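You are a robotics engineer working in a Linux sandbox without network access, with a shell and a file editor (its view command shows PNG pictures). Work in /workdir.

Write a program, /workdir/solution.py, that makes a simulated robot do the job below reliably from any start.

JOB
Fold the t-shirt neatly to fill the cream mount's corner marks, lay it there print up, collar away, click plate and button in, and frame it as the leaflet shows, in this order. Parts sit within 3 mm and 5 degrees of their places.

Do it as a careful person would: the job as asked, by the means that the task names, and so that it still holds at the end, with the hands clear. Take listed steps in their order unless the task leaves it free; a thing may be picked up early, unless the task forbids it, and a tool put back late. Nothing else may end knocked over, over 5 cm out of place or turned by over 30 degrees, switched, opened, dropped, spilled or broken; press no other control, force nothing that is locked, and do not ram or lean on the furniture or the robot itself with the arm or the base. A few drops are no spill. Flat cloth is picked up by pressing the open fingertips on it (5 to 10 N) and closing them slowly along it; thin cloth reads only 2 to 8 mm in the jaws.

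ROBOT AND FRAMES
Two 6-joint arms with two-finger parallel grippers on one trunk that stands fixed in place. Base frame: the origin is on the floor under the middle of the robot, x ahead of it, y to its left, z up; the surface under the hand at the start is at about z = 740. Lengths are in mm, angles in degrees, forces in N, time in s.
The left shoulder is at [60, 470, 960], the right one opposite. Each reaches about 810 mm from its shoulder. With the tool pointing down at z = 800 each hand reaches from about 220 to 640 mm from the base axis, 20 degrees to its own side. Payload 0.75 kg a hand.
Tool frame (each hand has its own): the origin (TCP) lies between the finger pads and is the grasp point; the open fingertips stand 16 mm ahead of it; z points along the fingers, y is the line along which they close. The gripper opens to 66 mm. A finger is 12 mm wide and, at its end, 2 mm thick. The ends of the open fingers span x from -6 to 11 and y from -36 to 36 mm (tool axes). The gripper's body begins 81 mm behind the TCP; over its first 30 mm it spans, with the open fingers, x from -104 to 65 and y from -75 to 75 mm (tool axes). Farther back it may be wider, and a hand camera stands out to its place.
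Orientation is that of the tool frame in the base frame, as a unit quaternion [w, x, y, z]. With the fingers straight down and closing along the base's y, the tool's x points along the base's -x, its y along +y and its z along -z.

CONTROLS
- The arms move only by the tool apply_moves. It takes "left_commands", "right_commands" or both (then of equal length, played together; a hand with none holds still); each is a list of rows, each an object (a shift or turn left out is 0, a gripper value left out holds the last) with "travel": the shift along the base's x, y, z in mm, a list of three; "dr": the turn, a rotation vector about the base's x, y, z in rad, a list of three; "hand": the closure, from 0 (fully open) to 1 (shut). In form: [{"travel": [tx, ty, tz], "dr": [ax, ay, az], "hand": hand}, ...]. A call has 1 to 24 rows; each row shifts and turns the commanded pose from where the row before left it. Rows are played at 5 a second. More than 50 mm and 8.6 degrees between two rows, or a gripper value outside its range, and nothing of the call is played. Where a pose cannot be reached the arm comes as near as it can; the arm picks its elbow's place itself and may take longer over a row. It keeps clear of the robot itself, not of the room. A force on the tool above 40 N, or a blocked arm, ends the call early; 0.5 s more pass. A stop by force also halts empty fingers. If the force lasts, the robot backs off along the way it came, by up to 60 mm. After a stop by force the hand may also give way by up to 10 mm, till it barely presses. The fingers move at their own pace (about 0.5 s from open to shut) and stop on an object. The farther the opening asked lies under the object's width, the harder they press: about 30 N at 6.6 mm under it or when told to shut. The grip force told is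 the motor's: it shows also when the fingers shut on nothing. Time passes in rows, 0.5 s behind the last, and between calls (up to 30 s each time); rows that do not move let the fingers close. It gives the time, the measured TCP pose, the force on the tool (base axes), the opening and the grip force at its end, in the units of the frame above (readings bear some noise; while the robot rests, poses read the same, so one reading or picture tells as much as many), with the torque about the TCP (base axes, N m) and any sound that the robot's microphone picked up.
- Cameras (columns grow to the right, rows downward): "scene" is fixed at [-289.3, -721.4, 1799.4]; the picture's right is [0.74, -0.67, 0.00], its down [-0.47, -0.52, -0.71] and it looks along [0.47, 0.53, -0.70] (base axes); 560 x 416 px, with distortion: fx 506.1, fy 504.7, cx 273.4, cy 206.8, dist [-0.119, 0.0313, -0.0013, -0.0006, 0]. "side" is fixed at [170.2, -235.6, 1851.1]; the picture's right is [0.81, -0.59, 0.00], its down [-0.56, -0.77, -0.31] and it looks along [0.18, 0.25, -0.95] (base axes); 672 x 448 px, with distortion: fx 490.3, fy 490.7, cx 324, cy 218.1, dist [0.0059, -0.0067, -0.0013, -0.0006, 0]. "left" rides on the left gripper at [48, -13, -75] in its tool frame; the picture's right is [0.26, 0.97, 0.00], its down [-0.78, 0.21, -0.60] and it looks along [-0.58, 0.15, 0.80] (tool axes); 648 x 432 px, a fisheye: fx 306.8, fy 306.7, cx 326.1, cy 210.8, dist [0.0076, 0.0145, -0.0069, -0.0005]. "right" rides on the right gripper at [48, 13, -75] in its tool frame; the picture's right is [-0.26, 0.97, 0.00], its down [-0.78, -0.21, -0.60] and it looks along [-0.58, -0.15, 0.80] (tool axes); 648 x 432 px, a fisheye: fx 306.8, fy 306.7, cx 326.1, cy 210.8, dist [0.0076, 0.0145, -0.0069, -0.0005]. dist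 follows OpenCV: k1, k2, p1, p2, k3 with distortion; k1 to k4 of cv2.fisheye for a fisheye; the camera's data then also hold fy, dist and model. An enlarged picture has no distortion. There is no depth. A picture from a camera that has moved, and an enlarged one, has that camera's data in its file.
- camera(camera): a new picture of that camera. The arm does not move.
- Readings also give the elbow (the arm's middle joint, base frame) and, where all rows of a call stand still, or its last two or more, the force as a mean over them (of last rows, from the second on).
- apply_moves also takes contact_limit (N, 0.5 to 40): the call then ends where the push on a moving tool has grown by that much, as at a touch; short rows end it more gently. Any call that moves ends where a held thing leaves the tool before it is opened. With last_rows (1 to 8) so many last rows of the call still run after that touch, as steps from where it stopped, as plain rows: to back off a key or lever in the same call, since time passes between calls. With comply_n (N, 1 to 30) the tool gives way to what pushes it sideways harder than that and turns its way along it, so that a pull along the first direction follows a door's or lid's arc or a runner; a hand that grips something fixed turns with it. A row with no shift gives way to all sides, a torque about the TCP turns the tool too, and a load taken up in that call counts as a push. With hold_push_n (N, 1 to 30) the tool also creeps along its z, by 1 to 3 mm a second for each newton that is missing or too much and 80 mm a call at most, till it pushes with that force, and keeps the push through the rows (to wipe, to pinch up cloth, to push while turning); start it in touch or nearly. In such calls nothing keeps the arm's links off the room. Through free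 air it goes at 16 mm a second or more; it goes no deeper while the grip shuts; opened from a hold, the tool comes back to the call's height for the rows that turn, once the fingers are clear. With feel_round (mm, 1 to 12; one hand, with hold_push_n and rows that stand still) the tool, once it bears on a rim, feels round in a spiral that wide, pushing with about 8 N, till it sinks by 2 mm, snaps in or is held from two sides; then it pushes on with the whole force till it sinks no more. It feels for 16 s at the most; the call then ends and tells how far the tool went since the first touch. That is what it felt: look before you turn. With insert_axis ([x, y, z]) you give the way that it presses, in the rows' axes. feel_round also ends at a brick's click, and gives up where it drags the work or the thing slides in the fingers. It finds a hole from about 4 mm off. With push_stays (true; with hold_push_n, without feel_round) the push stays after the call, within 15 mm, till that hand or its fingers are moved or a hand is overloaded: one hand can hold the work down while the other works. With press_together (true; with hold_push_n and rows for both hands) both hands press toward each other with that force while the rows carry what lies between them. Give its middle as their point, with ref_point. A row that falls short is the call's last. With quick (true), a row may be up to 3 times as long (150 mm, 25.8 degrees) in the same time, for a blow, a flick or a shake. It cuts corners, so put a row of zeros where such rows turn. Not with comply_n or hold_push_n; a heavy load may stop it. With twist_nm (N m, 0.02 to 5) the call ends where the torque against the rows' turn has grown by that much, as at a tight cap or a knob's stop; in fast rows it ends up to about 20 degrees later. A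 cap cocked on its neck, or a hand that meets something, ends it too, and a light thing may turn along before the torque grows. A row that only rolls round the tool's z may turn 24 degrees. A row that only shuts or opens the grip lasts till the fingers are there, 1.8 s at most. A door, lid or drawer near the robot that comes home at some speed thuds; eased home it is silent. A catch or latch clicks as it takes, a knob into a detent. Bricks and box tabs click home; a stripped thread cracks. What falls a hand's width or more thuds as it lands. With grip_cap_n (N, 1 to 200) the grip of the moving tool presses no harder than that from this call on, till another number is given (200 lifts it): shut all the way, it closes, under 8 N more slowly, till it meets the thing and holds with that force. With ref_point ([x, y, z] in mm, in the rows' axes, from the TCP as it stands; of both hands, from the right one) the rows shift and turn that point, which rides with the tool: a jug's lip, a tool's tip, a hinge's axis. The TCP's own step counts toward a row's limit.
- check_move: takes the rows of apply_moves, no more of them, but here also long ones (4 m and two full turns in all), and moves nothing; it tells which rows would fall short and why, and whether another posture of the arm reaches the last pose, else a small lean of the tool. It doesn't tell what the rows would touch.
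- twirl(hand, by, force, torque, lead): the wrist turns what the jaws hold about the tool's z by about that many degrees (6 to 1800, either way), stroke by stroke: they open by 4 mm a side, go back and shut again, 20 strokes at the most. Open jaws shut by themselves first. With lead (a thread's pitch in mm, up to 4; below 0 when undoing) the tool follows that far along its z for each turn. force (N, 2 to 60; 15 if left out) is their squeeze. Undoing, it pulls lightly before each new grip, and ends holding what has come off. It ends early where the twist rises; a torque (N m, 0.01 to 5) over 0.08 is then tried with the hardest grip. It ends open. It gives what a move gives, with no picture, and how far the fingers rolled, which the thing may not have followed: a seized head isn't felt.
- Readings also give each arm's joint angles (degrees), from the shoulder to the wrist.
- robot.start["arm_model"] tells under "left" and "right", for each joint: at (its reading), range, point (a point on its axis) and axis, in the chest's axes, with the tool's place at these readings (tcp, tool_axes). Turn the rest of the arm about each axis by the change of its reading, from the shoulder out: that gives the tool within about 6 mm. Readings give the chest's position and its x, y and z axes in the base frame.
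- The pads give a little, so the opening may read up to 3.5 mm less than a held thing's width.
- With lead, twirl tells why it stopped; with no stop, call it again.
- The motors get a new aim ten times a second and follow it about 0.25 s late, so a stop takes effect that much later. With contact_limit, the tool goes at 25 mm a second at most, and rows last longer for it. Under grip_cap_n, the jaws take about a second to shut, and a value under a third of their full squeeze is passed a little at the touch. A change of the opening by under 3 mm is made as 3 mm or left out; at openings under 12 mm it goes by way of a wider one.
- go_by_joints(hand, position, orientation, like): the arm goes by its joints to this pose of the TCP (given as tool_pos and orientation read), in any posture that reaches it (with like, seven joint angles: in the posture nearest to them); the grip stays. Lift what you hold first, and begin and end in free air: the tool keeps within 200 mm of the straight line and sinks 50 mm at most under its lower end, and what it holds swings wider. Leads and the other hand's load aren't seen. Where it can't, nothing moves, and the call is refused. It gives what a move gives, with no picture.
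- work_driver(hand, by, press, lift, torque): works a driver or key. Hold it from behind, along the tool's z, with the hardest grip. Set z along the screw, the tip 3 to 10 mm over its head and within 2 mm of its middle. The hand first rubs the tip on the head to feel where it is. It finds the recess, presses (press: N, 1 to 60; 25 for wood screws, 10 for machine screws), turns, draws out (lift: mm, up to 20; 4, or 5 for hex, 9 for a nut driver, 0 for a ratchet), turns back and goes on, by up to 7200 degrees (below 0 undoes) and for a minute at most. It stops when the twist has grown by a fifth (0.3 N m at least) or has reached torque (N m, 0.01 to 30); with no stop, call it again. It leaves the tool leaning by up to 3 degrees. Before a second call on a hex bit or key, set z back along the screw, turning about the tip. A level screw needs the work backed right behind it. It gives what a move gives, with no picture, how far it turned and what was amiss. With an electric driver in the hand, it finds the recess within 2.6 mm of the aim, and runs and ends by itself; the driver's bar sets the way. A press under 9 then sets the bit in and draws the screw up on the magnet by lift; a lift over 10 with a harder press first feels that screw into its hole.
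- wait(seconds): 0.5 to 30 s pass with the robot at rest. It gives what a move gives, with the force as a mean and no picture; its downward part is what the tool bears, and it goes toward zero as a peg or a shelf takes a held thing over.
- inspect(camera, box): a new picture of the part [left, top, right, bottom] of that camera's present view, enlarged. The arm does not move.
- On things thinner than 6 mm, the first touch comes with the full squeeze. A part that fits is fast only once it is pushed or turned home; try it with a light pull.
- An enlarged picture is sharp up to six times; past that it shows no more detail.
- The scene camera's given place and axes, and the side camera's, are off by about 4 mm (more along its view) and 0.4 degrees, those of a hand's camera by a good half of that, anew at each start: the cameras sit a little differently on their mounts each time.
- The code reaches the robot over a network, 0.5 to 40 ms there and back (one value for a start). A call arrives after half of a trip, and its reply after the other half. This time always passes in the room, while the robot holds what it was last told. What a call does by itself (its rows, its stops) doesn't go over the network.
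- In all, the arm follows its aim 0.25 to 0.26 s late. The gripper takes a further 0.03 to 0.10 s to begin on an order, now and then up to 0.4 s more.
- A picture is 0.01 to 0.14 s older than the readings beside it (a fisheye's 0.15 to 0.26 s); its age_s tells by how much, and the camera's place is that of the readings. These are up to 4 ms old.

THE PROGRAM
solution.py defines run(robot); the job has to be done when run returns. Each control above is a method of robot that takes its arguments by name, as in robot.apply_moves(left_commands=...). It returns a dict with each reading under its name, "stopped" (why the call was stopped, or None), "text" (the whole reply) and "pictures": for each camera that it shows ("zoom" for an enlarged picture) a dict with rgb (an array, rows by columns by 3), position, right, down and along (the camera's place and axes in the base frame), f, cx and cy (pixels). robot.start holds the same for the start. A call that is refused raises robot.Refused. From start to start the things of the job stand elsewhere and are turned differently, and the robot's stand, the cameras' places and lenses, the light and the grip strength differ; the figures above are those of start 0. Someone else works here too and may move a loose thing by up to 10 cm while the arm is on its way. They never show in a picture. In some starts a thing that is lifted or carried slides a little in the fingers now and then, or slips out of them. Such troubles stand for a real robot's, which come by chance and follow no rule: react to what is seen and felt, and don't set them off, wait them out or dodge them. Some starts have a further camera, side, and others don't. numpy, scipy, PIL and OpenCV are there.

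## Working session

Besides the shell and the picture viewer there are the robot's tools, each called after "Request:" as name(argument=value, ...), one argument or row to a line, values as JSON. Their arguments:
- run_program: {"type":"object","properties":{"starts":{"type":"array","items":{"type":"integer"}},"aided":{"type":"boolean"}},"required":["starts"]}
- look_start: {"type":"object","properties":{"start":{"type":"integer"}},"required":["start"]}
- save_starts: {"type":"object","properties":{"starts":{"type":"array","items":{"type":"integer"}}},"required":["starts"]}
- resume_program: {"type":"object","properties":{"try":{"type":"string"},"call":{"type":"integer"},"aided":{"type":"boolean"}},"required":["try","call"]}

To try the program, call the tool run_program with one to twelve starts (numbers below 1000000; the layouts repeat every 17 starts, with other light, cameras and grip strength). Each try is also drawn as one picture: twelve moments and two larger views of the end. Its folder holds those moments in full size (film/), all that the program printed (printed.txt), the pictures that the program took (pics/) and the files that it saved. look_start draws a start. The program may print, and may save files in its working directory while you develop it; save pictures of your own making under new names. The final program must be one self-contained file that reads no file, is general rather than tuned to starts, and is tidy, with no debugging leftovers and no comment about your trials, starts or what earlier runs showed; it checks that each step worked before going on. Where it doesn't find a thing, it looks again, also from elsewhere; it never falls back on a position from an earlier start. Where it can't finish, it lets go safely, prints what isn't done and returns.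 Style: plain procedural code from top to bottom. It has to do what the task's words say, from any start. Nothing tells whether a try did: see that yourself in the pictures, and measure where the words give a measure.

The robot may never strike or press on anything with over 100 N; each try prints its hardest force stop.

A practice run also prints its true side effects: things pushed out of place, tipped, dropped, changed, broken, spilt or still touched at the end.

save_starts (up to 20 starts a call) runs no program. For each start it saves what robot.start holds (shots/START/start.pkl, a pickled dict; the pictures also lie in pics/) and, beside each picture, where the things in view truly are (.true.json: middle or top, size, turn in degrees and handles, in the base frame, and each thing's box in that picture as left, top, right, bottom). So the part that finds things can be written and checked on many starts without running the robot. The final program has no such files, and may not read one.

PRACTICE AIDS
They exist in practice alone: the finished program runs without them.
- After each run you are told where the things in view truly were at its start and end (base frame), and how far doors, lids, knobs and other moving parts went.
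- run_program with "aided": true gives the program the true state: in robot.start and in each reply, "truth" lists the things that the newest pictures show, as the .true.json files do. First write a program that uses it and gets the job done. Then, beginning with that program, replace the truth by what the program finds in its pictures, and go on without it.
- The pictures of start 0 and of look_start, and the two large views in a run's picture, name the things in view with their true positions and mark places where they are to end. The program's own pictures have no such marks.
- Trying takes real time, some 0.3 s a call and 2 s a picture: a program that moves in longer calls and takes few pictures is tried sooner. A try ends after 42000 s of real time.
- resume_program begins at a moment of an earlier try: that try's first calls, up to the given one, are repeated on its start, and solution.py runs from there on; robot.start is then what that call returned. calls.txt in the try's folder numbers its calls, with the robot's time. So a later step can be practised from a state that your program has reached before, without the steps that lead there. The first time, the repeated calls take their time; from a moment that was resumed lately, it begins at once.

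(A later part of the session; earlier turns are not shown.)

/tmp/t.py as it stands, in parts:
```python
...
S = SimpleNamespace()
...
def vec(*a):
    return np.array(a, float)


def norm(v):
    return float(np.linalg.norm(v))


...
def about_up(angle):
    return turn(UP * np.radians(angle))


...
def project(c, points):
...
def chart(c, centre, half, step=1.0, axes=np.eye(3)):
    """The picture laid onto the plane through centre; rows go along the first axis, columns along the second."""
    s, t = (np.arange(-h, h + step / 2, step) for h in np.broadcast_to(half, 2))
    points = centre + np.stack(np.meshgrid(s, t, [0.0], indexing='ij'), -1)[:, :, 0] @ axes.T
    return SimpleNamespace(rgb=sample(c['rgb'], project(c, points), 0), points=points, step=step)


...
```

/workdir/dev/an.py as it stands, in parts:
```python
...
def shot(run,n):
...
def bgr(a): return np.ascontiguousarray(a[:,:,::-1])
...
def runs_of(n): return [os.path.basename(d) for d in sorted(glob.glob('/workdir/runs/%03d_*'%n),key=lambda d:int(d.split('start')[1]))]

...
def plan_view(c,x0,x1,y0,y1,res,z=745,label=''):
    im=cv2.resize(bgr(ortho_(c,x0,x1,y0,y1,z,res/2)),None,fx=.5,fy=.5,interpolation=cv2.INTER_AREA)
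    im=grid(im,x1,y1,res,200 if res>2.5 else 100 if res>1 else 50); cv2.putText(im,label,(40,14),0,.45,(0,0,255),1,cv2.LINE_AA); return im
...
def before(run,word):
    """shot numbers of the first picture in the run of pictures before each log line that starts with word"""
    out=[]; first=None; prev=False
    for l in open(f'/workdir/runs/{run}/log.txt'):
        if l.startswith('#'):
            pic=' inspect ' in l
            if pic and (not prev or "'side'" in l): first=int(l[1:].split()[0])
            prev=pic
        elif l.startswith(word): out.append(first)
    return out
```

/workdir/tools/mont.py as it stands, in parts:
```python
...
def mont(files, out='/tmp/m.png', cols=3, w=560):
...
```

View /tmp/m.png

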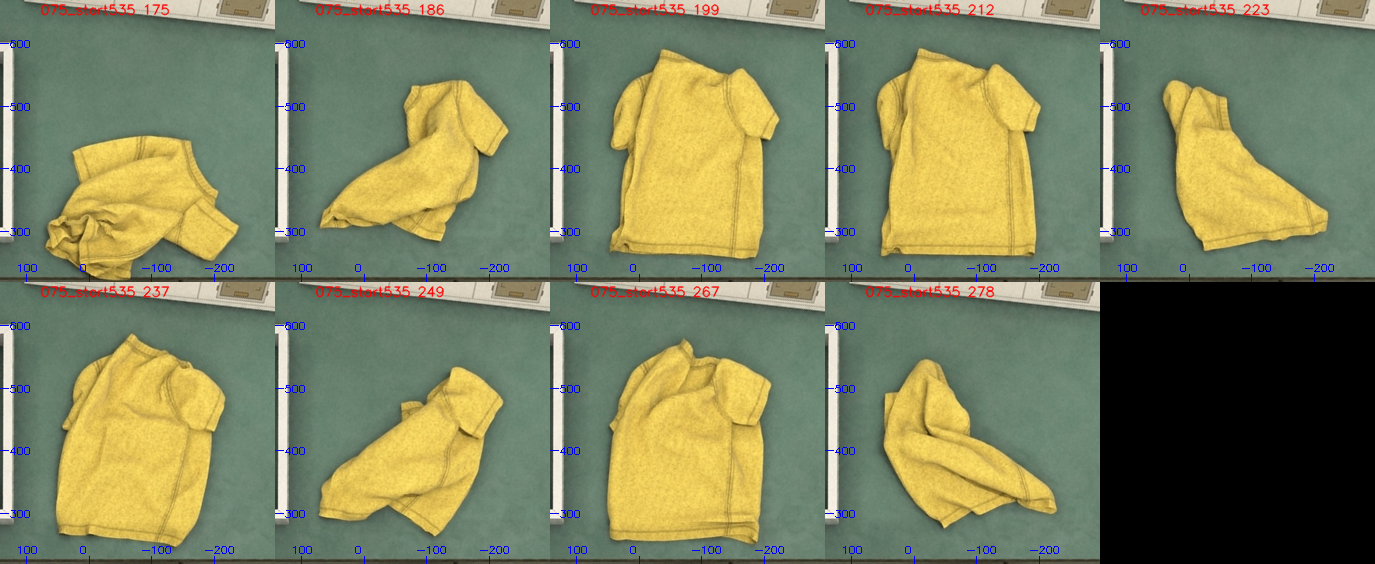

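```bash
cd /workdir; cat > /tmp/a.py <<'E'
exec(open('/workdir/dev/an.py').read())
import re
ims=[]
for run in [r for n in (58,60,65,69,72,75) for r in runs_of(n)]:
    L=open(f'/workdir/runs/{run}/log.txt').read().split('\n')
    H=[l for l in L if l.startswith('heap')]
    P=[l for l in L if l.startswith('pinch [(\'left')]
    F=[l for l in L if l.startswith('flat')]
    SC=[l.split()[-1][:3] for l in L if l.startswith('scoop')]
    if not H or not P or not F: continue
    g=re.findall(r', ([\d.]+)\)\]$',P[0])
    pinches=[l for l in L if l.startswith(('pinch','heap'))]
    k=max(i for i,l in enumerate(pinches) if l.startswith('heap'))
    g=re.findall(r', ([\d.]+)\)\]$',pinches[k+1])
    print(run,int(run.split('start')[1])%17,len(H),re.sub(r'\s+',' ',H[-1].split(']',1)[1]),'gap',g,'scoop',SC,'lays',len(F),re.sub(r'\s+',' ',F[0].split('[')[2]))
E
python3 /tmp/a.py; cat > /tmp/b.py <<'E'
exec(open('/workdir/dev/an.py').read())
run='075_start535'; ims=[]
for n in before(run,'heap'):
    c=shot(run,n); o=S.watched
    ims.append(plan_view(c,o[0]-160,o[0]+160,o[1]-160,o[1]+160,0.64,745,str(n)))
for f in sorted(glob.glob(f'/workdir/runs/{run}/v_*_held.png')): ims.append(cv2.resize(cv2.imread(f),(500,500)))
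mont(ims,cols=3,w=500)
E
python3 /tmp/b.py
```

```text
058_start357 0 1  47.7 [-3.7 -7.7 -5. ] [168.8 -1.2 -5. ] [1.4 3.6] gap ['2.6'] scoop ['3.0'] lays 1  1.6 4.9 10.7] 
058_start358 1 1  61.9 [-2.9 -5.7 -5. ] [169.9 -0.6 -5. ] [1.8 3.9] gap ['2.5'] scoop ['3.1'] lays 1  3.6 7.2 16.3] 
058_start361 4 2  70.2 [-12.9 -3. -5. ] [196.7 4. -5. ] [2.5 9.6] gap ['3.0'] scoop ['2.0'] lays 1  2.1 7.7 15. ] 
058_start362 5 2  68.3 [-13.5 -11.3 -5. ] [179.3 4.9 -5. ] [2.6 7.9] gap ['3.3'] scoop ['2.6'] lays 1  2.7 7.7 34.8] 
058_start363 6 1  68.4 [-4.9 -8. -5. ] [171.1 -4.9 -5. ] [1.8 5.3] gap ['3.6'] scoop ['2.7'] lays 1  2. 7.4 13.9] 
058_start364 7 1  52.3 [ 0.2 1.5 -5. ] [173. 1.8 -5. ] [1.8 4.2] gap ['2.2'] scoop ['2.2'] lays 1  1.7 6.3 16.4] 
058_start365 8 2  77.7 [-12.5 -6.2 -5. ] [196.4 6.3 -5. ] [2.4 9.2] gap ['4.0'] scoop ['1.3'] lays 1  1.5 6.3 12.1] 
058_start368 11 1  63.0 [-1.8 -2.3 -5. ] [168.3 1.4 -5. ] [0.9 3.4] gap ['2.3'] scoop ['2.5'] lays 1  2.1 5.1 11.1] 
058_start369 12 2  53.7 [-10.5 4.4 -5. ] [167.2 -4.3 -5. ] [ 5.6 12.7] gap ['2.7'] scoop ['3.8', '0.0', '4.7', '4.3', '4.0', '2.9'] lays 1  3. 7.4 16.2] 
058_start371 14 2  69.3 [-13. -5.7 -5. ] [192.2 2.7 -5. ] [2.6 9. ] gap ['5.0'] scoop ['2.3'] lays 1  2.8 7.4 13.7] 
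058_start373 16 1  62.2 [-2.4 -4.6 -5. ] [170.4 0.4 -5. ] [1.9 4.1] gap ['2.2'] scoop ['2.2'] lays 1  2.3 6.2 13.5] 
060_start374 0 1  49.0 [-3.8 -4. -5. ] [168.5 0.3 -5. ] [1.1 3.3] gap ['2.5'] scoop ['2.8'] lays 1  1.9 6.4 10.8] 
060_start375 1 1  64.2 [-4.8 -8.5 -5. ] [176.3 -4.9 -5. ] [2.5 8.1] gap ['2.4'] scoop ['4.6', '3.4'] lays 1  4.5 10.9 28.3] 
060_start376 2 1  48.3 [-3.6 -2.5 -5. ] [166.9 2.5 -5. ] [1.4 3.5] gap ['2.2'] scoop ['2.2'] lays 1  2.6 6.8 15.2] 
060_start377 3 1  63.2 [-1.1 -1.7 -5. ] [169.2 0.9 -5. ] [0.9 3.2] gap ['2.7'] scoop ['2.9'] lays 1  1.8 6.3 10.5] 
060_start378 4 2  68.5 [-12. -10.3 -5. ] [198.7 5.2 -5. ] [ 4. 12.5] gap ['3.8'] scoop ['2.7'] lays 1  2.6 6.1 14.6] 
060_start379 5 2  77.3 [-8.5 0.2 -5. ] [200.1 2.9 -5. ] [2. 7.9] gap ['2.9'] scoop ['2.1'] lays 1  2.5 8.9 15.7] 
060_start380 6 1  71.3 [-3.1 -1.4 -5. ] [169.3 2. -5. ] [1.1 3.9] gap ['2.6'] scoop ['1.9'] lays 1  1.6 5.3 15.7] 
060_start381 7 1  49.3 [-1.2 -3.9 -5. ] [178.1 5.2 -5. ] [ 3.6 11.4] gap ['2.4'] scoop ['1.9'] lays 1  2.1 6.1 22.5] 
060_start382 8 2  76.1 [-12.3 -4.2 -5. ] [198.7 5.2 -5. ] [2.9 8.7] gap ['2.9'] scoop ['2.1'] lays 1  2.1 6.5 13. ] 
060_start383 9 1  73.8 [-2.3 -4.3 -5. ] [167.5 -0.7 -5. ] [1.2 3.6] gap ['3.0'] scoop ['4.5', '3.4'] lays 1  26.5 73.3 101.4] 
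060_start384 10 1  62.3 [-6.7 -4.3 -5. ] [161.3 0.4 -5. ] [2.5 5.1] gap ['2.4'] scoop ['2.0'] lays 1  2.5 7.4 14.3] 
060_start385 11 1  62.9 [-1.6 -2.6 -5. ] [169.1 2. -5. ] [1.1 3.5] gap ['2.7'] scoop ['2.7'] lays 1  1.8 6.1 13.9] 
065_start386 12 1  62.9 [-1.6 -2.3 -5. ] [167.1 0.3 -5. ] [1.6 3.9] gap ['2.2'] scoop ['2.6'] lays 6  59.7 142.6 154.8] 
065_start387 13 1  63.0 [-0.8 -1.4 -5. ] [169.8 2. -5. ] [1.3 3.5] gap ['2.3'] scoop ['2.3'] lays 2  63.3 125.5 151.1] 
065_start388 14 2  67.8 [-10.3 -6.8 -5. ] [190. 4.6 -5. ] [2.6 7.5] gap ['2.6'] scoop [] lays 2  56.2 115. 144.1] 
065_start389 15 1  68.0 [-2.3 -0.7 -5. ] [169.9 0.5 -5. ] [0.9 3.2] gap ['2.3'] scoop ['2.0'] lays 2  54.1 110.3 147.1] 
065_start390 16 1  62.4 [-2.7 -4.8 -5. ] [167.3 0.7 -5. ] [1.3 4. ] gap ['2.4'] scoop ['2.7'] lays 2  58.4 123.7 137.4] 
065_start391 0 1  49.9 [-1. 1. -5.] [170.9 0.8 -5. ] [1.3 4.1] gap ['2.4'] scoop ['2.2'] lays 2  63. 124.4 159.7] 
065_start392 1 1  62.1 [-2.4 -4.6 -5. ] [167.8 0.1 -5. ] [1.3 3.2] gap ['2.3'] scoop [] lays 2  25.2 158.1 176.1] 
065_start393 2 1  48.8 [-1.7 -1.4 -5. ] [168.5 0.5 -5. ] [1.1 3. ] gap ['2.2'] scoop ['2.2'] lays 2  52.9 115.2 149.4] 
065_start394 3 1  62.2 [-1.8 -5.7 -5. ] [169.4 -1.8 -5. ] [1.6 4.1] gap ['2.7'] scoop ['2.7'] lays 4  52. 126.2 147.8] 
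065_start395 4 2  67.8 [-11.8 -5.6 -5. ] [196. 3.9 -5. ] [2.1 8.2] gap ['2.7'] scoop ['2.0'] lays 2  54.3 138.6 171.6] 
065_start396 5 2  70.8 [-6.3 -1.1 -5. ] [178.1 6. -5. ] [2. 5.1] gap ['2.9'] scoop [] lays 2  60.6 109.4 143.8] 
065_start397 6 1  71.1 [-2.8 -1.7 -5. ] [169.5 0.8 -5. ] [0.9 3.2] gap ['2.3'] scoop ['2.2'] lays 6  49.9 120.5 155.1] 
069_start403 12 1  61.8 [-2.7 -6.1 -5. ] [167.9 -1.3 -5. ] [1.5 3.8] gap ['2.5'] scoop ['2.8'] lays 1  2.2 6.7 11.1] 
069_start404 13 1  63.0 [-1.8 -2. -5. ] [168.3 0.3 -5. ] [1.1 3.1] gap ['2.5'] scoop ['1.9'] lays 1  1.7 6.8 22.6] 
069_start405 14 2  68.9 [-18.6 -9.1 -5. ] [186.6 9.2 -5. ] [ 3.5 12.1] gap ['2.4'] scoop ['3.4', '1.7'] lays 2  2.5 10.8 24.2] 
069_start406 15 1  67.3 [-1.8 -0.7 -5. ] [170.8 2.6 -5. ] [1.5 3.4] gap ['3.8'] scoop ['2.0'] lays 7  5.6 17.8 30.5] 
069_start407 16 1  62.2 [-2.2 -5.8 -5. ] [168.1 -1.6 -5. ] [1.5 3.9] gap ['2.3'] scoop ['2.6'] lays 1  2. 5.3 13.8] 
069_start408 0 1  59.5 [ -5. -11. -5.] [170.6 -4.9 -5. ] [ 4.9 17.5] gap ['2.3'] scoop ['1.9'] lays 1  1.9 6.4 15.5] 
069_start409 1 1  62.9 [-1.6 -2. -5. ] [168.1 1.3 -5. ] [1. 3.1] gap ['2.0'] scoop ['1.9'] lays 2  2.8 6.3 11.9] 
069_start411 3 1  64.0 [-4.9 -8.8 -5. ] [173.5 -7.2 -5. ] [2.7 7.2] gap ['2.5'] scoop ['4.0', '3.4', '0.0'] lays 2  51.4 106.5 127.4] 
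069_start412 4 2  66.1 [-14. -11.4 -5. ] [191.3 7. -5. ] [ 3.9 10.2] gap ['2.5'] scoop ['2.0'] lays 1  2.2 7. 12. ] 
069_start413 5 2  70.8 [-5.5 -1.1 -5. ] [177.4 4.2 -5. ] [1.5 4.6] gap ['3.4'] scoop ['2.2'] lays 2  3.4 9.1 18.8] 
072_start500 7 1  50.8 [-2.4 -2.8 -5. ] [167.6 -0.3 -5. ] [1.3 3.6] gap ['2.3'] scoop ['2.1'] lays 1  1.6 6.5 13.1] 
072_start501 8 2  73.1 [-18.4 -3.6 -5. ] [173.7 6.6 -5. ] [ 4.1 11. ] gap ['2.2'] scoop ['0.0', '0.0', '1.9'] lays 7  4.5 44.5 80.7] 
072_start502 9 1  75.2 [ 0.6 1.2 -5. ] [174.1 2.8 -5. ] [2.5 5. ] gap ['2.4'] scoop ['2.8'] lays 1  1.8 8.9 22.2] 
072_start503 10 1  63.1 [-1.2 -1.3 -5. ] [170. 2.1 -5. ] [1.4 3.3] gap ['2.3'] scoop ['2.1'] lays 1  3.2 7.6 13.2] 
072_start504 11 1  61.1 [-8.4 -5.6 -5. ] [178.6 -8.1 -5. ] [3. 7.9] gap ['2.5'] scoop ['2.5'] lays 1  4. 9.2 15.6] 
072_start505 12 1  62.2 [-2.2 -5. -5. ] [169. -0.4 -5. ] [1.5 3.6] gap ['2.7'] scoop ['2.7'] lays 3  35.8 68. 106.7] 
072_start506 13 1  63.0 [-2.2 -3. -5. ] [168. 0.4 -5. ] [1. 3.4] gap ['2.8'] scoop ['1.6'] lays 1  2. 6.7 17.7] 
072_start507 14 2  74.4 [-0.8 10.6 -5. ] [203.8 7.1 -5. ] [ 3.5 10.9] gap ['2.5'] scoop ['0.0', '1.4'] lays 7  29.8 158.5 189.1] 
072_start508 15 1  68.3 [-1. 0.7 -5. ] [170.7 1.1 -5. ] [1. 3.9] gap ['3.0'] scoop ['2.1'] lays 1  3.1 10.9 20.4] 
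072_start509 16 1  61.9 [-2.6 -5.4 -5. ] [167.9 -0.9 -5. ] [1.4 3.4] gap ['2.3'] scoop ['2.8'] lays 1  3.9 9.7 21.2] 
072_start510 0 1  52.6 [ 4.4 8.2 -5. ] [179.1 3.1 -5. ] [3.1 9.4] gap ['2.5'] scoop ['0.0', '1.7'] lays 1  2.7 7.5 18.8] 
072_start511 1 1  62.1 [-2.4 -5.4 -5. ] [169.4 -0.5 -5. ] [1.5 3.6] gap ['2.6'] scoop ['3.4', '4.0', '2.2'] lays 1  1.3 5.7 17.9] 
075_start515 5 2  70.2 [-6.1 -1.6 -5. ] [175.5 5.9 -5. ] [1.9 5. ] gap ['2.6'] scoop ['2.9'] lays 1  2. 5.2 14.3] 
075_start517 7 1  51.6 [-1.4 -0.4 -5. ] [167.6 0.4 -5. ] [1.2 3.6] gap ['2.3'] scoop ['2.6'] lays 1 1.8 5.7 8.8] 
075_start524 14 2  68.1 [-14.5 -5.9 -5. ] [191.6 1.6 -5. ] [2.4 9.3] gap ['2.7'] scoop ['2.9'] lays 1  2.2 5.7 10. ] 
075_start527 0 1  49.4 [-1.4 -0.5 -5. ] [169.7 1.9 -5. ] [1.1 3.3] gap ['2.6'] scoop ['2.2'] lays 1  1.5 6.7 17.8] 
075_start528 1 1  63.2 [-1.6 -2.1 -5. ] [168.9 0.7 -5. ] [0.9 3.2] gap ['2.7'] scoop ['2.7'] lays 1  2.2 6.7 16. ] 
075_start529 2 1  48.9 [-4.9 -4.2 -5. ] [167.7 1. -5. ] [1.4 3.8] gap ['2.4'] scoop ['2.4'] lays 1  1.6 6.6 13.9] 
075_start530 3 1  62.7 [-0.9 -2.2 -5. ] [167.9 1.5 -5. ] [0.9 3.5] gap ['2.6'] scoop ['2.0'] lays 1  2.1 5.6 12.9] 
075_start531 4 2  67.2 [-12.6 -12.6 -5. ] [195.1 5.7 -5. ] [ 3.4 10.6] gap ['3.0'] scoop ['2.8'] lays 1  1.5 5.7 14. ] 
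075_start532 5 2  72.1 [-6.8 -1.7 -5. ] [174.9 5.3 -5. ] [1.7 4.6] gap ['2.4'] scoop ['2.4'] lays 1  4.6 8.9 14. ] 
075_start533 6 1  70.7 [-1.1 -1.3 -5. ] [169.8 0.7 -5. ] [1. 3.3] gap ['2.9'] scoop ['2.7'] lays 1  2.5 9. 22.2] 
075_start534 7 1  50.9 [-2.8 -3. -5. ] [167.3 -0.1 -5. ] [1.4 3.8] gap ['2.4'] scoop ['2.7'] lays 1  1.7 5.7 16.4] 
075_start535 8 2  73.6 [-19.8 -9.3 -5. ] [183.9 3.4 -5. ] [ 2.9 10.3] gap ['5.9'] scoop ['0.0', '3.6', '0.0', '2.0'] lays 9  43. 84.9 127.5] 
```

View /tmp/m.png

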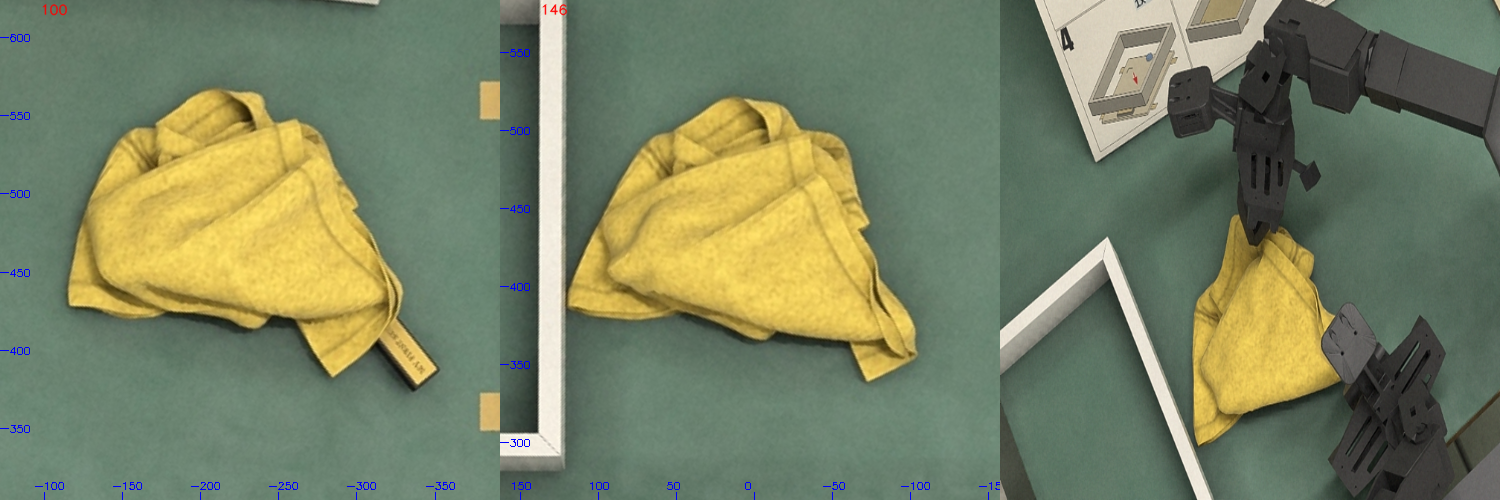

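```bash
cd /workdir; cat > /tmp/b.py <<'E'
exec(open('/workdir/dev/an.py').read())
import re
ims=[]
for run in ['075_start528']+[r for n in (58,60,65,69,72,75) for r in runs_of(n)]:
    L=open(f'/workdir/runs/{run}/log.txt').read().split('\n')
    H=[l for l in L if l.startswith('heap')]
    if len(H)<2 and ims: continue
    n=before(run,'heap')[-1]; c=shot(run,n)
    v=[float(x) for x in re.findall(r'-?\d+\.?\d*',H[-1])]; o=vec(*v[:3]); R=about_up(v[3])
    m=chart(c,o+R@vec(75,-65,10),(125,110),0.4,R); im=bgr(cv2.resize(m.rgb,None,fx=.5,fy=.5,interpolation=cv2.INTER_AREA))
    px=lambda s,d:(int((d+65+110)/.8),int((s-75+125)/.8))
    cv2.circle(im,px(v[4]+10,v[5]-9),3,(0,0,255),-1)
    q=(project(c,o+R@vec(70.5,-140,26))); uv=project(c,m.points); k=np.unravel_index(np.linalg.norm(uv-q,axis=2).argmin(),uv.shape[:2]); cv2.circle(im,(int(k[1]/2),int(k[0]/2)),3,(255,0,0),-1)
    cv2.putText(im,run[-3:]+' L%d '%(int(run[-3:])%17)+c['_name']+' '+','.join(l.split()[-1][:3] for l in L if l.startswith('scoop')),(4,14),0,.45,(0,0,255),1,cv2.LINE_AA); ims.append(im)
mont(ims,cols=6,w=ims[0].shape[1])
E
python3 /tmp/b.py
```

```text
(no output)
```

View /tmp/m.png

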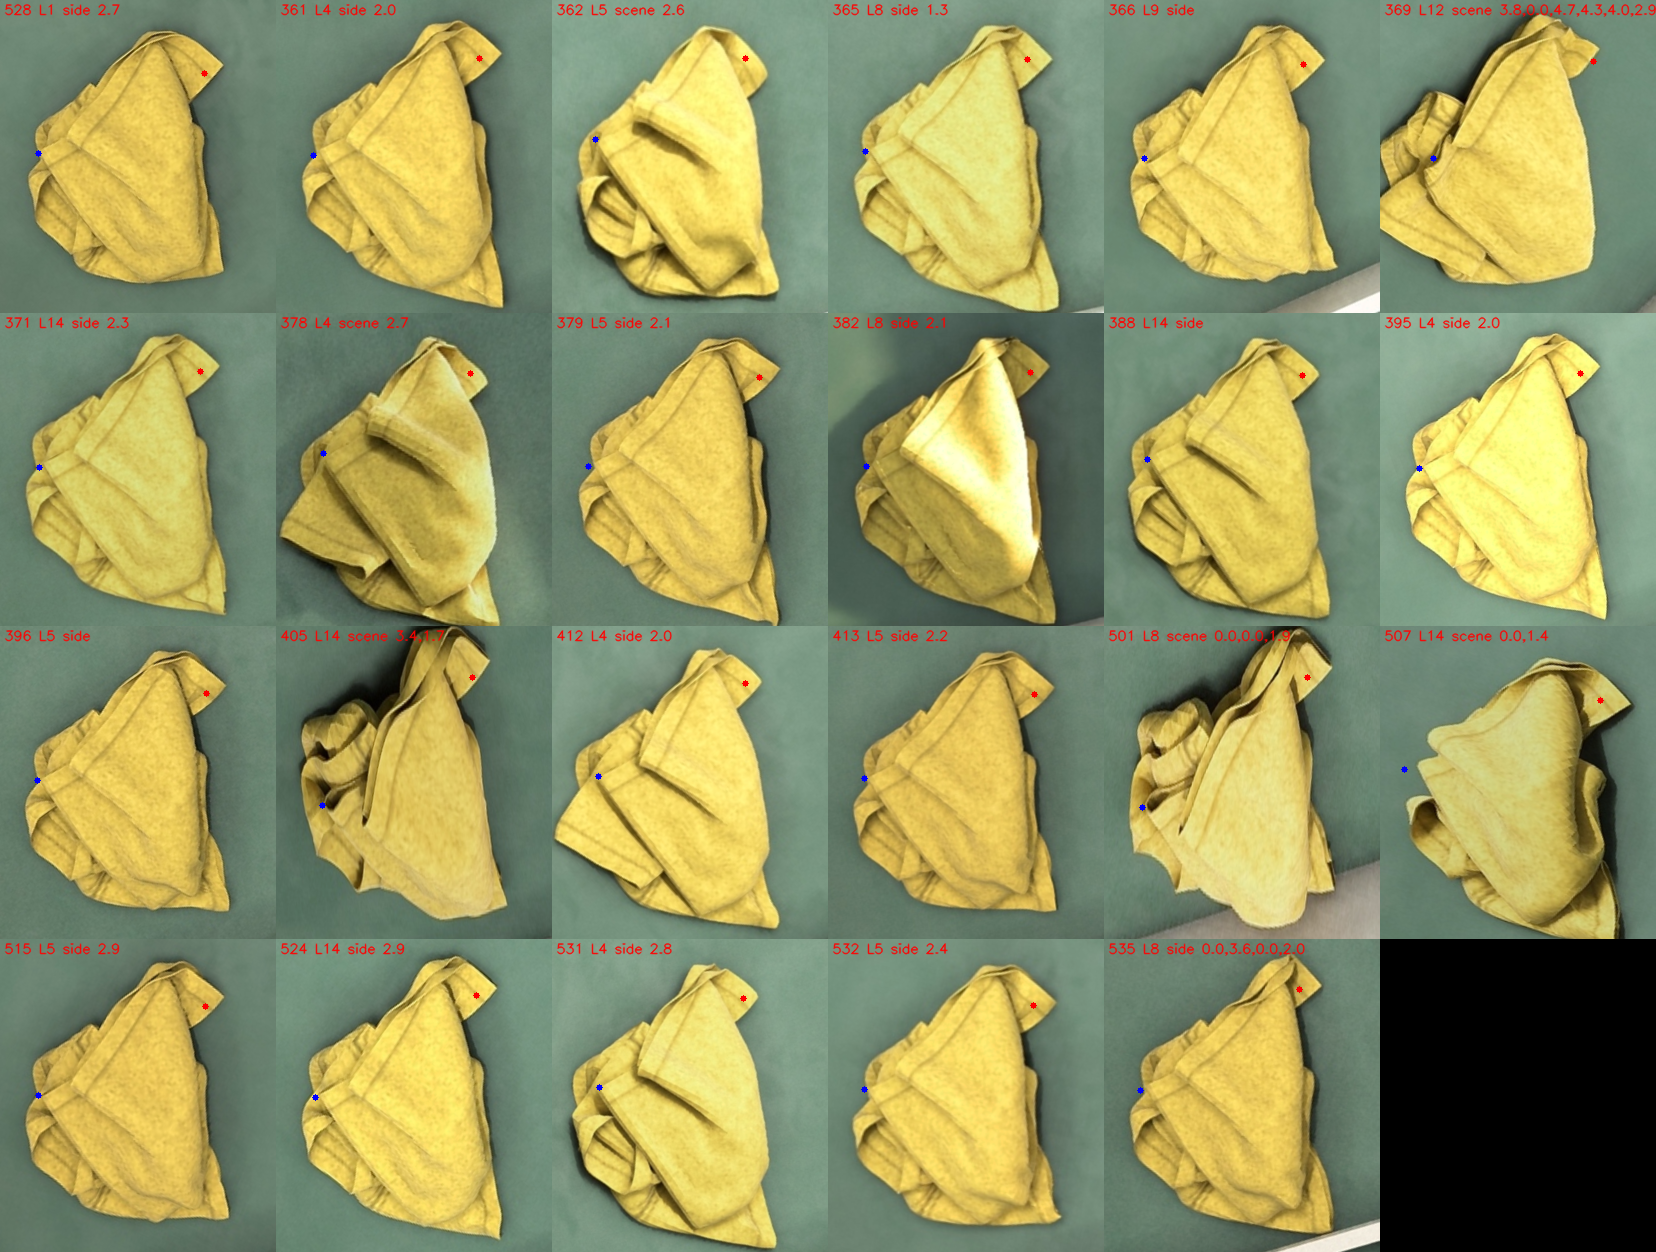

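```bash
cd /workdir; cat dev/p_4parts.py
```

```text
# ---------------------------------------------------------------- plate and button

HOLES = {'plate': [(-119, 20), (-119, -20)], 'button': [(119, 0)]}
PARKING = {'plate': [(-40, -255), (-10, -340)], 'button': [(40, -180), (30, -290)]}
WIDTH = {'plate': 20.0, 'button': 24.0}
SPOT = {'plate': spot_label, 'button': spot_button}
CARRY = PART_TOP + 30
PAD_MIDDLE = 3.5
YAWS = sorted(range(-150, 151, 15), key=abs)


def hold_of(hand, thing):
    """A thing's pose as it rides with the hand."""
    tip, R = pose(hand)
    return SimpleNamespace(top=(thing.top - tip) @ R, R=R.T @ thing.R)


def bring(hold, top, R):
    """Fingertips and attitude that give the held thing this pose."""
    Q = R @ hold.R.T
    return top - Q @ hold.top, Q


def carried(hand, hold):
    tip, R = pose(hand)
    return SimpleNamespace(top=tip + R @ hold.top, R=R @ hold.R)


def handiest(tip, attitudes):
    """The first of some attitudes in which the right hand reaches a point, or the nearest that it can do."""
    return within_reach('right', tip, max(attitudes, key=lambda R: min(spare_reach('right', tip, R), 14)))


def leaning(yaw, lean):
    return attitude(yaw, lean * heading(yaw))


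def seat(name):
    """Where the part's top is when it sits in its holes."""
    return on_mount(*np.mean(HOLES[name], 0), BOARD + PART_HEIGHT)


def at_seat(name, part):
    off = part.top - seat(name)
    return norm(off[:2]) < 8 and -7 < off[2] < {'plate': 4.5, 'button': 2.5}[name] and tilt_of(part) < 14


def parking(name):
    """Where the part's top is when it stands on the table to the right of the mount, clear of the other one."""
    others = [place for other, place in S.seen.items() if other != name]
    return max((on_mount(x, y, PART_TOP) for x, y in PARKING[name]), key=lambda p: min([75] + [norm(p - each) for each in others]))


def look_for(spot):
    """Outline of a part on or round the mount, or None. After the fixed cameras the right hand's looks too."""
    centres = [on_mount(-20, y, PART_TOP) for y in (-180, 200, 500)]
    for camera in fixed_cameras():
        for centre in centres:
            line = spot(view(camera, centre, 220), centre, 220)
            if line is not None:
                return line
    for centre in centres[:2]:
        outward = bearing('right', centre)
        go('right', way(level(centre - 50 * heading(outward), 980), attitude(outward), 66), way())
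        line = spot(picture('right'), centre, 220)
        if line is not None:
            return line
    stand_back('right')
    return None


def close_look(spot, near):
    """An enlarged picture of a part by the right hand's camera and the part's outline in it, or None."""
    c = picture('right')
    line = spot(c, near, 130, 0.6)
    if line is None:
        return None
    near = box_round(line).middle
    c = enlarged('right', c, near, 42)
    line = spot(c, near, 42, 0.25)
    return None if line is None else (c, line)


def sight_part(name, near):
    """Pose of a part that lies under the right hand, or None. Close over the mount, only the button's far rim shows well."""
    seen = close_look(SPOT[name], near)
    if seen is None or name == 'plate':
        return seen and sight_plate(*seen)
    c, line = seen
    far = [heading(angle) for angle in angle_of(seat(name) - c['position']) + np.arange(-90, 91, 6)]
    part = fit_button(c, tangent_planes(c, line, far), seat(name) - PART_HEIGHT / 2 * UP, np.eye(3), vec(20, 20, 12))
    return part if at_seat(name, part) and part.cost < 2 else sight_button(c, line)


def sight_held(name, hold):
    """The part's pose in the right hand, measured anew if it shows. The pads square the plate and hide the button's sides."""
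    if name == 'plate':
        across = vec(0, np.sign(hold.R[1, 1]), 0)
        lengthwise = unit(hold.R[:, 0] * (1, 0, 1))
        hold = SimpleNamespace(top=hold.top, R=np.c_[lengthwise, across, np.cross(lengthwise, across)])
    guess = carried('right', hold)
    seen = close_look(SPOT[name], guess.top)
    if seen is None:
        return hold
    c, line = seen
    if name == 'plate':
        part = fit_solid([(c['position'], line[::3])], off_box(LABEL), 0, guess.top, guess.R, np.repeat([5, 0.1], 3), 0.2)
    else:
        ends = [pose('right')[1] @ heading(angle) for angle in np.r_[-40:41:5, 140:221:5]]
        part = fit_button(c, tangent_planes(c, line, ends), middle_of(guess), guess.R, vec(9, 9, 1.5))
    say('held', name, hold.top, hold_of('right', part).top, np.degrees(rotvec(hold_of('right', part).R @ hold.R.T)), true_part(name, part))
    return hold_of('right', part) if norm(part.top - guess.top) < 15 else hold


def sight_from_side(hold):
    """How the button has turned between the right hand's fingers, seen by the left hand's camera too. None if it is lost."""
    place = level(parking('button'), CARRY - 6)
    toward = bearing('left', place)
    stand = shoulder('left') + 540 * heading(toward)
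    if not carry_part('button', place, attitude(toward)):
        return None
    go('left', way(level(stand, 710 + 0.45 * norm((place - stand)[:2])), leaning(toward, 12), 66), way())
    middle, R = middle_of(carried('right', hold)), pose('right')[1]
    views = []
    for hand, span, spreads in (('left', 65, vec(6, 6, 6)), ('right', 40, vec(9, 9, 3))):
        c = picture(hand)
        axes = square_to(c['position'], middle)
        c = enlarged(hand, c, middle, 32, axes)
        m = chart(c, middle, 30, 0.2, axes)
        lines = outlines(m, opened(closed(blue(m.rgb), 5), 15))
        ahead = unit(np.cross(R[:, 1], axes[:, 2]))
        ways = [turn(np.radians(angle) * axes[:, 2]) @ ahead * sign for angle in range(-span, span + 1, 5) for sign in (1, -1)]
        views += [(c, tangent_planes(c, line, ways), spreads) for line in lines[:1]]
    stand_back('left')
    if len(views) < 2:
        return hold
    fits = [[fit_button(c, normals, middle, R @ attitude() @ turn([0, angle, 0]), spreads) for c, normals, spreads in views]
            for angle in np.radians(np.arange(-180, 180, 1.5))]
    above = min(fits, key=lambda each: each[0].cost + each[1].cost / 2)[1]
    say('side', round(turned_by(hold)), round(turned_by(hold_of('right', above))), hold_of('right', above).top, round(tilt_of(above)), true_part('button', above))
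    return hold_of('right', above)


def turned_by(hold):
    """How far the hand has to lean forward to hold the button upright."""
    return angle_of(-hold.R[::-2, 2])


def grip_on(name, part):
    """Fingertips and attitude for a grip across the part, deeper on one that has tipped and leaning the way it has to come back."""
    outward, yaw, tilt = bearing('right', part.top), angle_of(np.cross(part.R[:, 1], UP)), tilt_of(part)
    tip = middle_of(part) - (7.5 if 20 < tilt < 140 else 3.5) * UP
    if name == 'plate':
        R = handiest(tip, [attitude(nearest(yaw, outward), -np.clip(tilt - 8, 0, 30) * unit(level(part.R[:, 2], 0)))])
    else:
        lean = max(11 - 0.8 * tilt, -36 if norm(part.top - parking(name)) < 50 else -15)
        turns = [(outward + each, 1) for each in YAWS] if tilt < 20 or tilt > 140 else [(yaw, 1), (yaw + 180, -1)]
        R = handiest(tip, [leaning(each, sign * share * lean) for share in (1, 0.6, 0.3) for each, sign in turns
                           if abs(nearest(each, outward, 360) - outward) < 160])
    return tip - PAD_MIDDLE * R[:, 0], R


def holds_part(name):
    return abs(gap('right') - WIDTH[name] + 1) < 3.5


def hover(tip, R):
    go('right', way(level(aim_of('right'), max(aim_of('right')[2], 820))), way(tip - 70 * R[:, 2], R, 46), way())


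def hover_over(name, line):
    """Brings the right hand over a part's outline, following the part if it moves. Gives its pose, or None.

    A tipped button may roll: it is waited for, or if it creeps on steadily, met on its way.
    """
    top, yaw = long_way(line)
    part, steps = SimpleNamespace(top=top, R=about_up(yaw)), []
    for _ in range(12):
        tip, R = grip_on(name, part)
        hover(tip, R)
        before, part = part, sight_part(name, part.top)
        if part is None:
            return None
        S.seen[name] = part.top
        steps.append(level(part.top - before.top, 0))
        say('part', name, part.top - S.mount, round(tilt_of(part)), round(angle_of(np.cross(part.R[:, 1], UP))), true_part(name, part))
        if np.degrees(norm(rotvec(grip_on(name, part)[1] @ R.T))) > 35:
            continue
        if norm(steps[-1]) < (1.6 if name == 'button' and 20 < tilt_of(part) < 140 else 20):
            break
        if len(steps) > 2 and norm(steps[-1]) < 7 and norm(steps[-1] - steps[-2]) < 1.6:
            return SimpleNamespace(top=part.top + 2.5 * steps[-1], R=part.R)
    return part


def tip_plate_over(middle, over, R):
    """One finger pushes the plate from its side over onto its pegs."""
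    beside = middle + 12 * over - PAD_MIDDLE * R[:, 0] + 22 * (over @ R[:, 1]) * R[2, 1] * UP
    go('right', way(beside + 15 * UP, opening=50))
    settle('right')
    go('right', way(beside - 10 * UP, speed=60), way(), way(beside + 22 * over, speed=25))


def turn_plate_over(plate):
    """Takes the plate that lies on its back to its parking place, and there turns it end over end till it tips onto its pegs."""
    place = level(parking('plate'), TABLE + 2)
    yaw = bearing('right', place) + 70
    if take_part('plate', plate) and carry_part('plate', place + 15 * UP, attitude(yaw)):
        settle('right')
        go('right', way(place, speed=30), way())
        far_end = level(tip_of('right') - (PAD_MIDDLE + 32) * heading(yaw), TABLE + 5)
        grip, R = 57 * heading(yaw) - 2 * UP, leaning(yaw, -37)
        go('right', way(opening=40, rows=3), way(place + 25 * UP), way(far_end + grip + 22 * UP, R))
        settle('right')
        go('right', way(far_end + grip, speed=45), way(), way(opening=0), way(rows=4))
        if holds_part('plate'):
            go('right', *[way(far_end + 10 * UP + Q @ R.T @ grip, Q) for Q in (leaning(yaw, lean) for lean in np.linspace(-37, 72, 8))])
            settle('right', degrees=1.5)
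            go('right', way(aim_of('right') - 12 * UP, speed=30), way())
            say('turned', tip_of('right') - aim_of('right'), round(tilt_of(SimpleNamespace(R=-pose('right')[1]))), gap('right'))
    leave_part('plate')


def right_plate(middle):
    """If the plate lies on its side or back under the right hand, turns it onto its pegs."""
    for again in (False, True):
        seen = close_look(spot_flank, level(middle, ground_under(middle)[0] + WIDTH['plate']))
        if seen is None:
            return
        middle, yaw = long_way(seen[1])
        R = within_reach('right', middle, attitude(nearest(yaw, bearing('right', middle))))
        if not again:
            hover(middle, R)
    plate = sight_pegs_up(seen[0], middle, yaw)
    if plate:
        turn_plate_over(plate)
    else:
        tip_plate_over(middle, peg_side(seen[0], middle, yaw), R)


def rake_in(line):
    """Draws a part that lies too far out for a good grip toward the right shoulder, by its farthest end."""
    outward = heading(bearing('right', line.mean(0)))
    end = level(0.8 * line[np.argmax(line @ outward)] + 0.2 * line.mean(0), TABLE + 6)
    R = within_reach('right', end + 14 * outward, attitude(angle_of(outward)))
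    hover(end + 20 * UP, R)
    go('right', way(end + 14 * outward + 25 * UP, opening=10), way(end + 14 * outward, speed=50), way(end - 60 * outward, speed=50))


def find_part(name):
    """Brings the right hand over a part that is fit to be taken. Gives its pose, or None if it is not to be seen."""
    for _ in range(8):
        line = look_for(SPOT[name])
        if line is None and name == 'plate':
            line = look_for(spot_flank)
        if line is None:
            break
        if norm((line.mean(0) - shoulder('right'))[:2]) > 672:
            say('RAKE')
            rake_in(line)
        else:
            part = hover_over(name, line)
            if part:
                return part
            if name == 'plate':
                right_plate(line.mean(0))
        stand_back('right')
    return None


def take_part(name, part):
    """Picks a part up with the right hand. Gives its pose in the hand, or None."""
    tip, R = grip_on(name, part)
    go('right', way(tip - 48 * R[:, 2], R, WIDTH[name] + 13))
    home_in('right', tip - 19 * R[:, 2], R, 1.0)
    go('right', way(aim_of('right') + 19 * R[:, 2], speed=45), way())
    say('down', (tip_of('right') - tip) @ R, tip_of('right')[2].round(1), np.degrees(R[:2, 2]))
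    go('right', way(opening=0), way(rows=4))
    hold = hold_of('right', part)
    if holds_part(name):
        go('right', way(aim_of('right') + 12 * UP, speed=40), way(level(aim_of('right'), CARRY), speed=100), way())
    if holds_part(name):
        return sight_from_side(hold) if name == 'button' else sight_held(name, hold)
    say('MISSED', gap('right'))
    go('right', way(opening=45), way(aim_of('right') + 60 * UP))
    return None


def standing(name, hold, place, yaw):
    """Fingertips and attitude that stand the held part at a place, or turn it as far upright as the hand can lean."""
    if name == 'plate':
        R = within_reach('right', place, about_up(yaw) @ hold.R.T)
    else:
        R = handiest(place, [leaning(bearing('right', place) + each, np.clip(turned_by(hold), -36, 40)) for each in YAWS])
    axis = R @ hold.R[:, 2]
    below = max(WIDTH[name] / 2 * norm(axis[:2]) + PART_HEIGHT / 2 * abs(axis[2]), (PART_HEIGHT / 2 + PEG) * axis[2])
    return place + (below - PART_HEIGHT - PEG) * UP - R @ middle_of(hold), R


def carry_part(name, tip, R):
    """Carries the held part over to a pose, round the shirt or above it. False if it is lost on the way."""
    height = max(CARRY, tip[2]) + 14 * (aim_of('right')[1] > S.mount[1] + 150)
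    return go('right', way(level(aim_of('right'), height)), way(level(tip, height), R), way(tip), way()) and holds_part(name)


def leave_part(name):
    go('right', way(opening=WIDTH[name] + 2), way(opening=WIDTH[name] + 11, rows=2), way(),
       way(aim_of('right') + 14 * UP, speed=60), way(aim_of('right') + 48 * UP, speed=120), way(opening=40))


def put_down(name, hold):
    """Stands the held part on the table, to the right of the mount."""
    place = parking(name)
    tip, R = standing(name, hold, place, bearing('right', place) + 180 * (hold.R[0, 0] > 0))
    if carry_part(name, tip + 15 * UP, R):
        home_in('right', tip + 4 * UP, R, 2)
        go('right', way(aim_of('right') - 6 * UP, speed=15), way(rows=2))
        say('stood', (tip_of('right') - tip), np.degrees(R[:2, 2]))
    leave_part(name)


def park_part(name):
    """Sees to it that a part stands upright, out of the shirt's way. False if it is not to be seen."""
    for _ in range(9):
        part = find_part(name)
        x, y, _ = part.top - S.mount if part else (0, 0, 0)
        clear = part and (tilt_of(part) < 15 or name == 'plate') and (y < -170 or y < -108 and x < -90)
        hold = part and not clear and take_part(name, part)
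        if hold:
            put_down(name, hold)
        elif holds_part(name):
            leave_part(name)
        stand_back('right')
        if clear or not part:
            return bool(part)
    raise Stuck('the %s could not be put aside' % name)


def peck(tip, R):
    """Presses the held part lightly down at a place. Gives the height that the fingertips come to."""
    home_in('right', tip + 3.5 * UP, R)
    say('at', (tip_of('right') - S.goal)[:2])
    go('right', way(aim_of('right') - 3.5 * UP, speed=18), way(aim_of('right') - 9 * UP, push=2, rows=3), way(push=2))
    say('try', tip_of('right') - S.goal, S.clicks)
    return tip_of('right')[2]


def well_held(hold):
    """Whether the part's pegs point along the fingers and stand out far enough for setting it in."""
    return abs(hold.R[1, 2]) < 0.14 and -14 < turned_by(hold) < 32 and hold.top[2] > -12.5


def set_in(name, hold):
    """Feels the held part's pegs into their holes and leaves it there. False if they did not go in."""
    place = seat(name) + PEG * UP
    for _ in range(2):
        tip, R = standing(name, hold, place, -90)
        hole = max((on_mount(*each) for each in HOLES[name]), key=lambda each: each @ R[:, 0])
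        if not carry_part(name, tip + level(hole - place - 41 * R[:, 0], 24 if S.shirt_laid else 10), R):
            return False
        hold, seen = sight_held(name, hold), find_hole(picture('right'), hole)
        say('hole', None if seen is None else (seen - hole)[:2], np.degrees(R[:2, 2]))
        tip, R = standing(name, hold, place if seen is None else place + seen - hole, -90)
        say('goal', setattr(S, 'goal', tip.copy()))
        go('right', way(tip + 20 * UP, R))
        heights = [peck(tip + vec(0, 7, 0), R)]
        for radius, count in ((0, 1), (1.4, 6), (2.7, 12)):
            for angle in np.arange(count) * 360 / count:
                board = np.median(heights[-3:])
                heights.append(peck(level(tip, board + 0.5) + radius * heading(angle), R))
                if not holds_part(name):
                    return False
                if heights[-1] < board - 2.9:
                    go('right', way(tip_of('right')))
                    leave_part(name)
                    return True
    return False


def sits_in(name):
    """Where the part's top is, if the right hand's camera shows it upright in its holes; else None."""
    place = seat(name)
    part = sight_part(name, place)
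    say('placed', name, part and (part.top - place, round(tilt_of(part), 1), round(angle_of(part.R[:, 0]), 1), round(getattr(part, 'cost', 0), 1), true_part(name, part)))
    return level(part.top, place[2]) if part and at_seat(name, part) else None


def press_home(top, clicks):
    """Presses on a part with the shut fingertips, harder each time, till it has clicked."""
    R = S.aim['right'][1]
    tip = top - PAD_MIDDLE * level(R[:, 0], 0)
    for push in (17, 23, 29):
        go('right', way(tip + 16 * UP, opening=0))
        home_in('right', tip + 6 * UP, R, 1.5)
        go('right', way(aim_of('right') - 6 * UP, speed=30), way(push=push, rows=5), way(push=push, rows=3), way(rows=2))
        say('pressed', push, tip_of('right') - tip, S.clicks - clicks)
        if S.clicks > clicks:
            break
    go('right', way(tip + 20 * UP, speed=100), way(tip + 45 * UP, opening=40), way())


def click_in(name):
    for _ in range(10):
        clicks, part = S.clicks, find_part(name)
        hold = part and take_part(name, part)
        top = sits_in(name) if hold and well_held(hold) and set_in(name, hold) else None
        if top is not None:
            press_home(top, clicks)
            if S.clicks > clicks and sits_in(name) is not None:
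                return stand_back('right')
        elif hold and holds_part(name):
            put_down(name, hold)
        stand_back('right')
    raise Stuck('the %s did not click in' % name)
```

```bash
cd /workdir; cat > tools/phases <<'E'
#!/usr/bin/env python3
# tools/phases RUN: call number at which each phase is reached, and counts
import glob,sys,re,collections
for r in sys.argv[1].split(','):
 for d in sorted(glob.glob('/workdir/runs/%03d_*'%int(r))):
    n=0; first={}; cnt=collections.Counter(); laid=False
    for l in open(d+'/log.txt'):
        if l.startswith('#'): n=int(l[1:].split()[0]); continue
        w=l.split()[0] if l.split() else ''
        if w=='laid': laid=True
        if w=='part': w=('in_' if laid else 'park_')+l.split()[1]
        first.setdefault(w,n); cnt[w]+=1
    print(d[-12:],int(d.split('start')[1])%17,' '.join('%s@%d x%d'%(w,first[w],cnt[w]) for w in ('park_plate','park_button','flat','MEND','TUCK','SLIPPED','laid','in_plate','in_button','air') if w in first),'end',n)
E
chmod +x tools/phases; tools/phases 72,75
```

```text
072_start500 7 park_plate@42 x2 park_button@68 x1 flat@89 x1 laid@132 x2 in_plate@138 x1 in_button@192 x1 air@265 x3 end 289
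072_start501 8 park_plate@127 x2 park_button@67 x3 flat@189 x7 end 285
072_start502 9 park_plate@32 x2 park_button@58 x1 flat@80 x1 laid@125 x4 in_plate@148 x1 in_button@209 x1 air@295 x3 end 312
072_start503 10 park_plate@32 x2 park_button@59 x2 flat@108 x1 laid@160 x3 in_plate@172 x1 in_button@215 x1 air@285 x3 end 306
072_start504 11 park_plate@31 x2 park_button@62 x2 flat@110 x1 laid@155 x4 in_plate@178 x1 in_button@228 x1 air@305 x3 end 330
072_start505 12 park_plate@32 x2 park_button@59 x1 flat@81 x3 laid@147 x4 in_plate@165 x1 in_button@205 x1 air@291 x6 end 343
072_start506 13 park_plate@43 x2 park_button@69 x2 flat@117 x1 laid@161 x3 in_plate@175 x1 in_button@237 x1 air@304 x3 end 319
072_start507 14 park_plate@42 x4 park_button@91 x3 flat@171 x7 end 258
072_start508 15 park_plate@32 x2 park_button@59 x2 flat@105 x1 laid@147 x2 in_plate@153 x1 in_button@194 x1 air@295 x3 end 318
072_start509 16 park_plate@32 x2 park_button@57 x1 flat@81 x1 laid@125 x2 in_plate@131 x1 in_button@172 x3 air@282 x3 end 305
072_start510 0 park_plate@30 x1 park_button@37 x2 flat@90 x1 MEND@253 x2 TUCK@285 x3 laid@311 x3 in_plate@324 x1 in_button@367 x1 air@449 x3 end 475
072_start511 1 park_plate@32 x2 park_button@57 x1 flat@89 x1 laid@130 x4 in_plate@150 x1 in_button@194 x1 air@295 x3 end 312
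075_start515 5 park_plate@251 x2 park_button@198 x4 flat@300 x1 laid@345 x3 in_plate@358 x2 in_button@600 x1 air@720 x3 end 796
075_start517 7 park_plate@42 x2 park_button@69 x1 flat@92 x1 laid@130 x3 in_plate@142 x1 in_button@205 x1 air@281 x3 end 356
075_start524 14 park_plate@42 x3 park_button@71 x3 flat@145 x1 laid@190 x3 in_plate@203 x2 in_button@267 x8 air@704 x3 end 781
075_start527 0 park_plate@31 x1 park_button@38 x2 flat@85 x1 laid@127 x2 in_plate@133 x1 in_button@175 x1 air@245 x3 end 318
075_start528 1 park_plate@32 x2 park_button@59 x1 flat@81 x1 laid@122 x3 in_plate@137 x1 in_button@271 x1 air@345 x3 end 443
075_start529 2 park_plate@42 x2 park_button@70 x2 flat@119 x1 laid@163 x3 in_plate@176 x1 in_button@220 x1 air@291 x3 end 370
075_start530 3 park_plate@32 x2 park_button@58 x1 flat@78 x1 laid@112 x2 in_plate@118 x1 in_button@166 x1 air@236 x15 end 513
075_start531 4 park_plate@44 x3 park_button@71 x3 flat@148 x1 laid@190 x2 in_plate@196 x1 in_button@246 x1 air@316 x3 end 402
075_start532 5 park_plate@284 x2 park_button@234 x4 flat@331 x1 laid@370 x5 in_plate@394 x1 in_button@448 x1 air@533 x3 end 602
075_start533 6 park_plate@43 x2 park_button@69 x2 flat@113 x1 TUCK@141 x1 laid@155 x3 in_plate@169 x5 in_button@890 x3 air@1174 x3 end 1242
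075_start534 7 park_plate@42 x2 park_button@66 x1 flat@88 x1 MEND@109 x1 laid@137 x3 in_plate@149 x1 in_button@198 x1 air@271 x3 end 344
075_start535 8 park_plate@118 x2 park_button@70 x3 flat@175 x9 end 292
```

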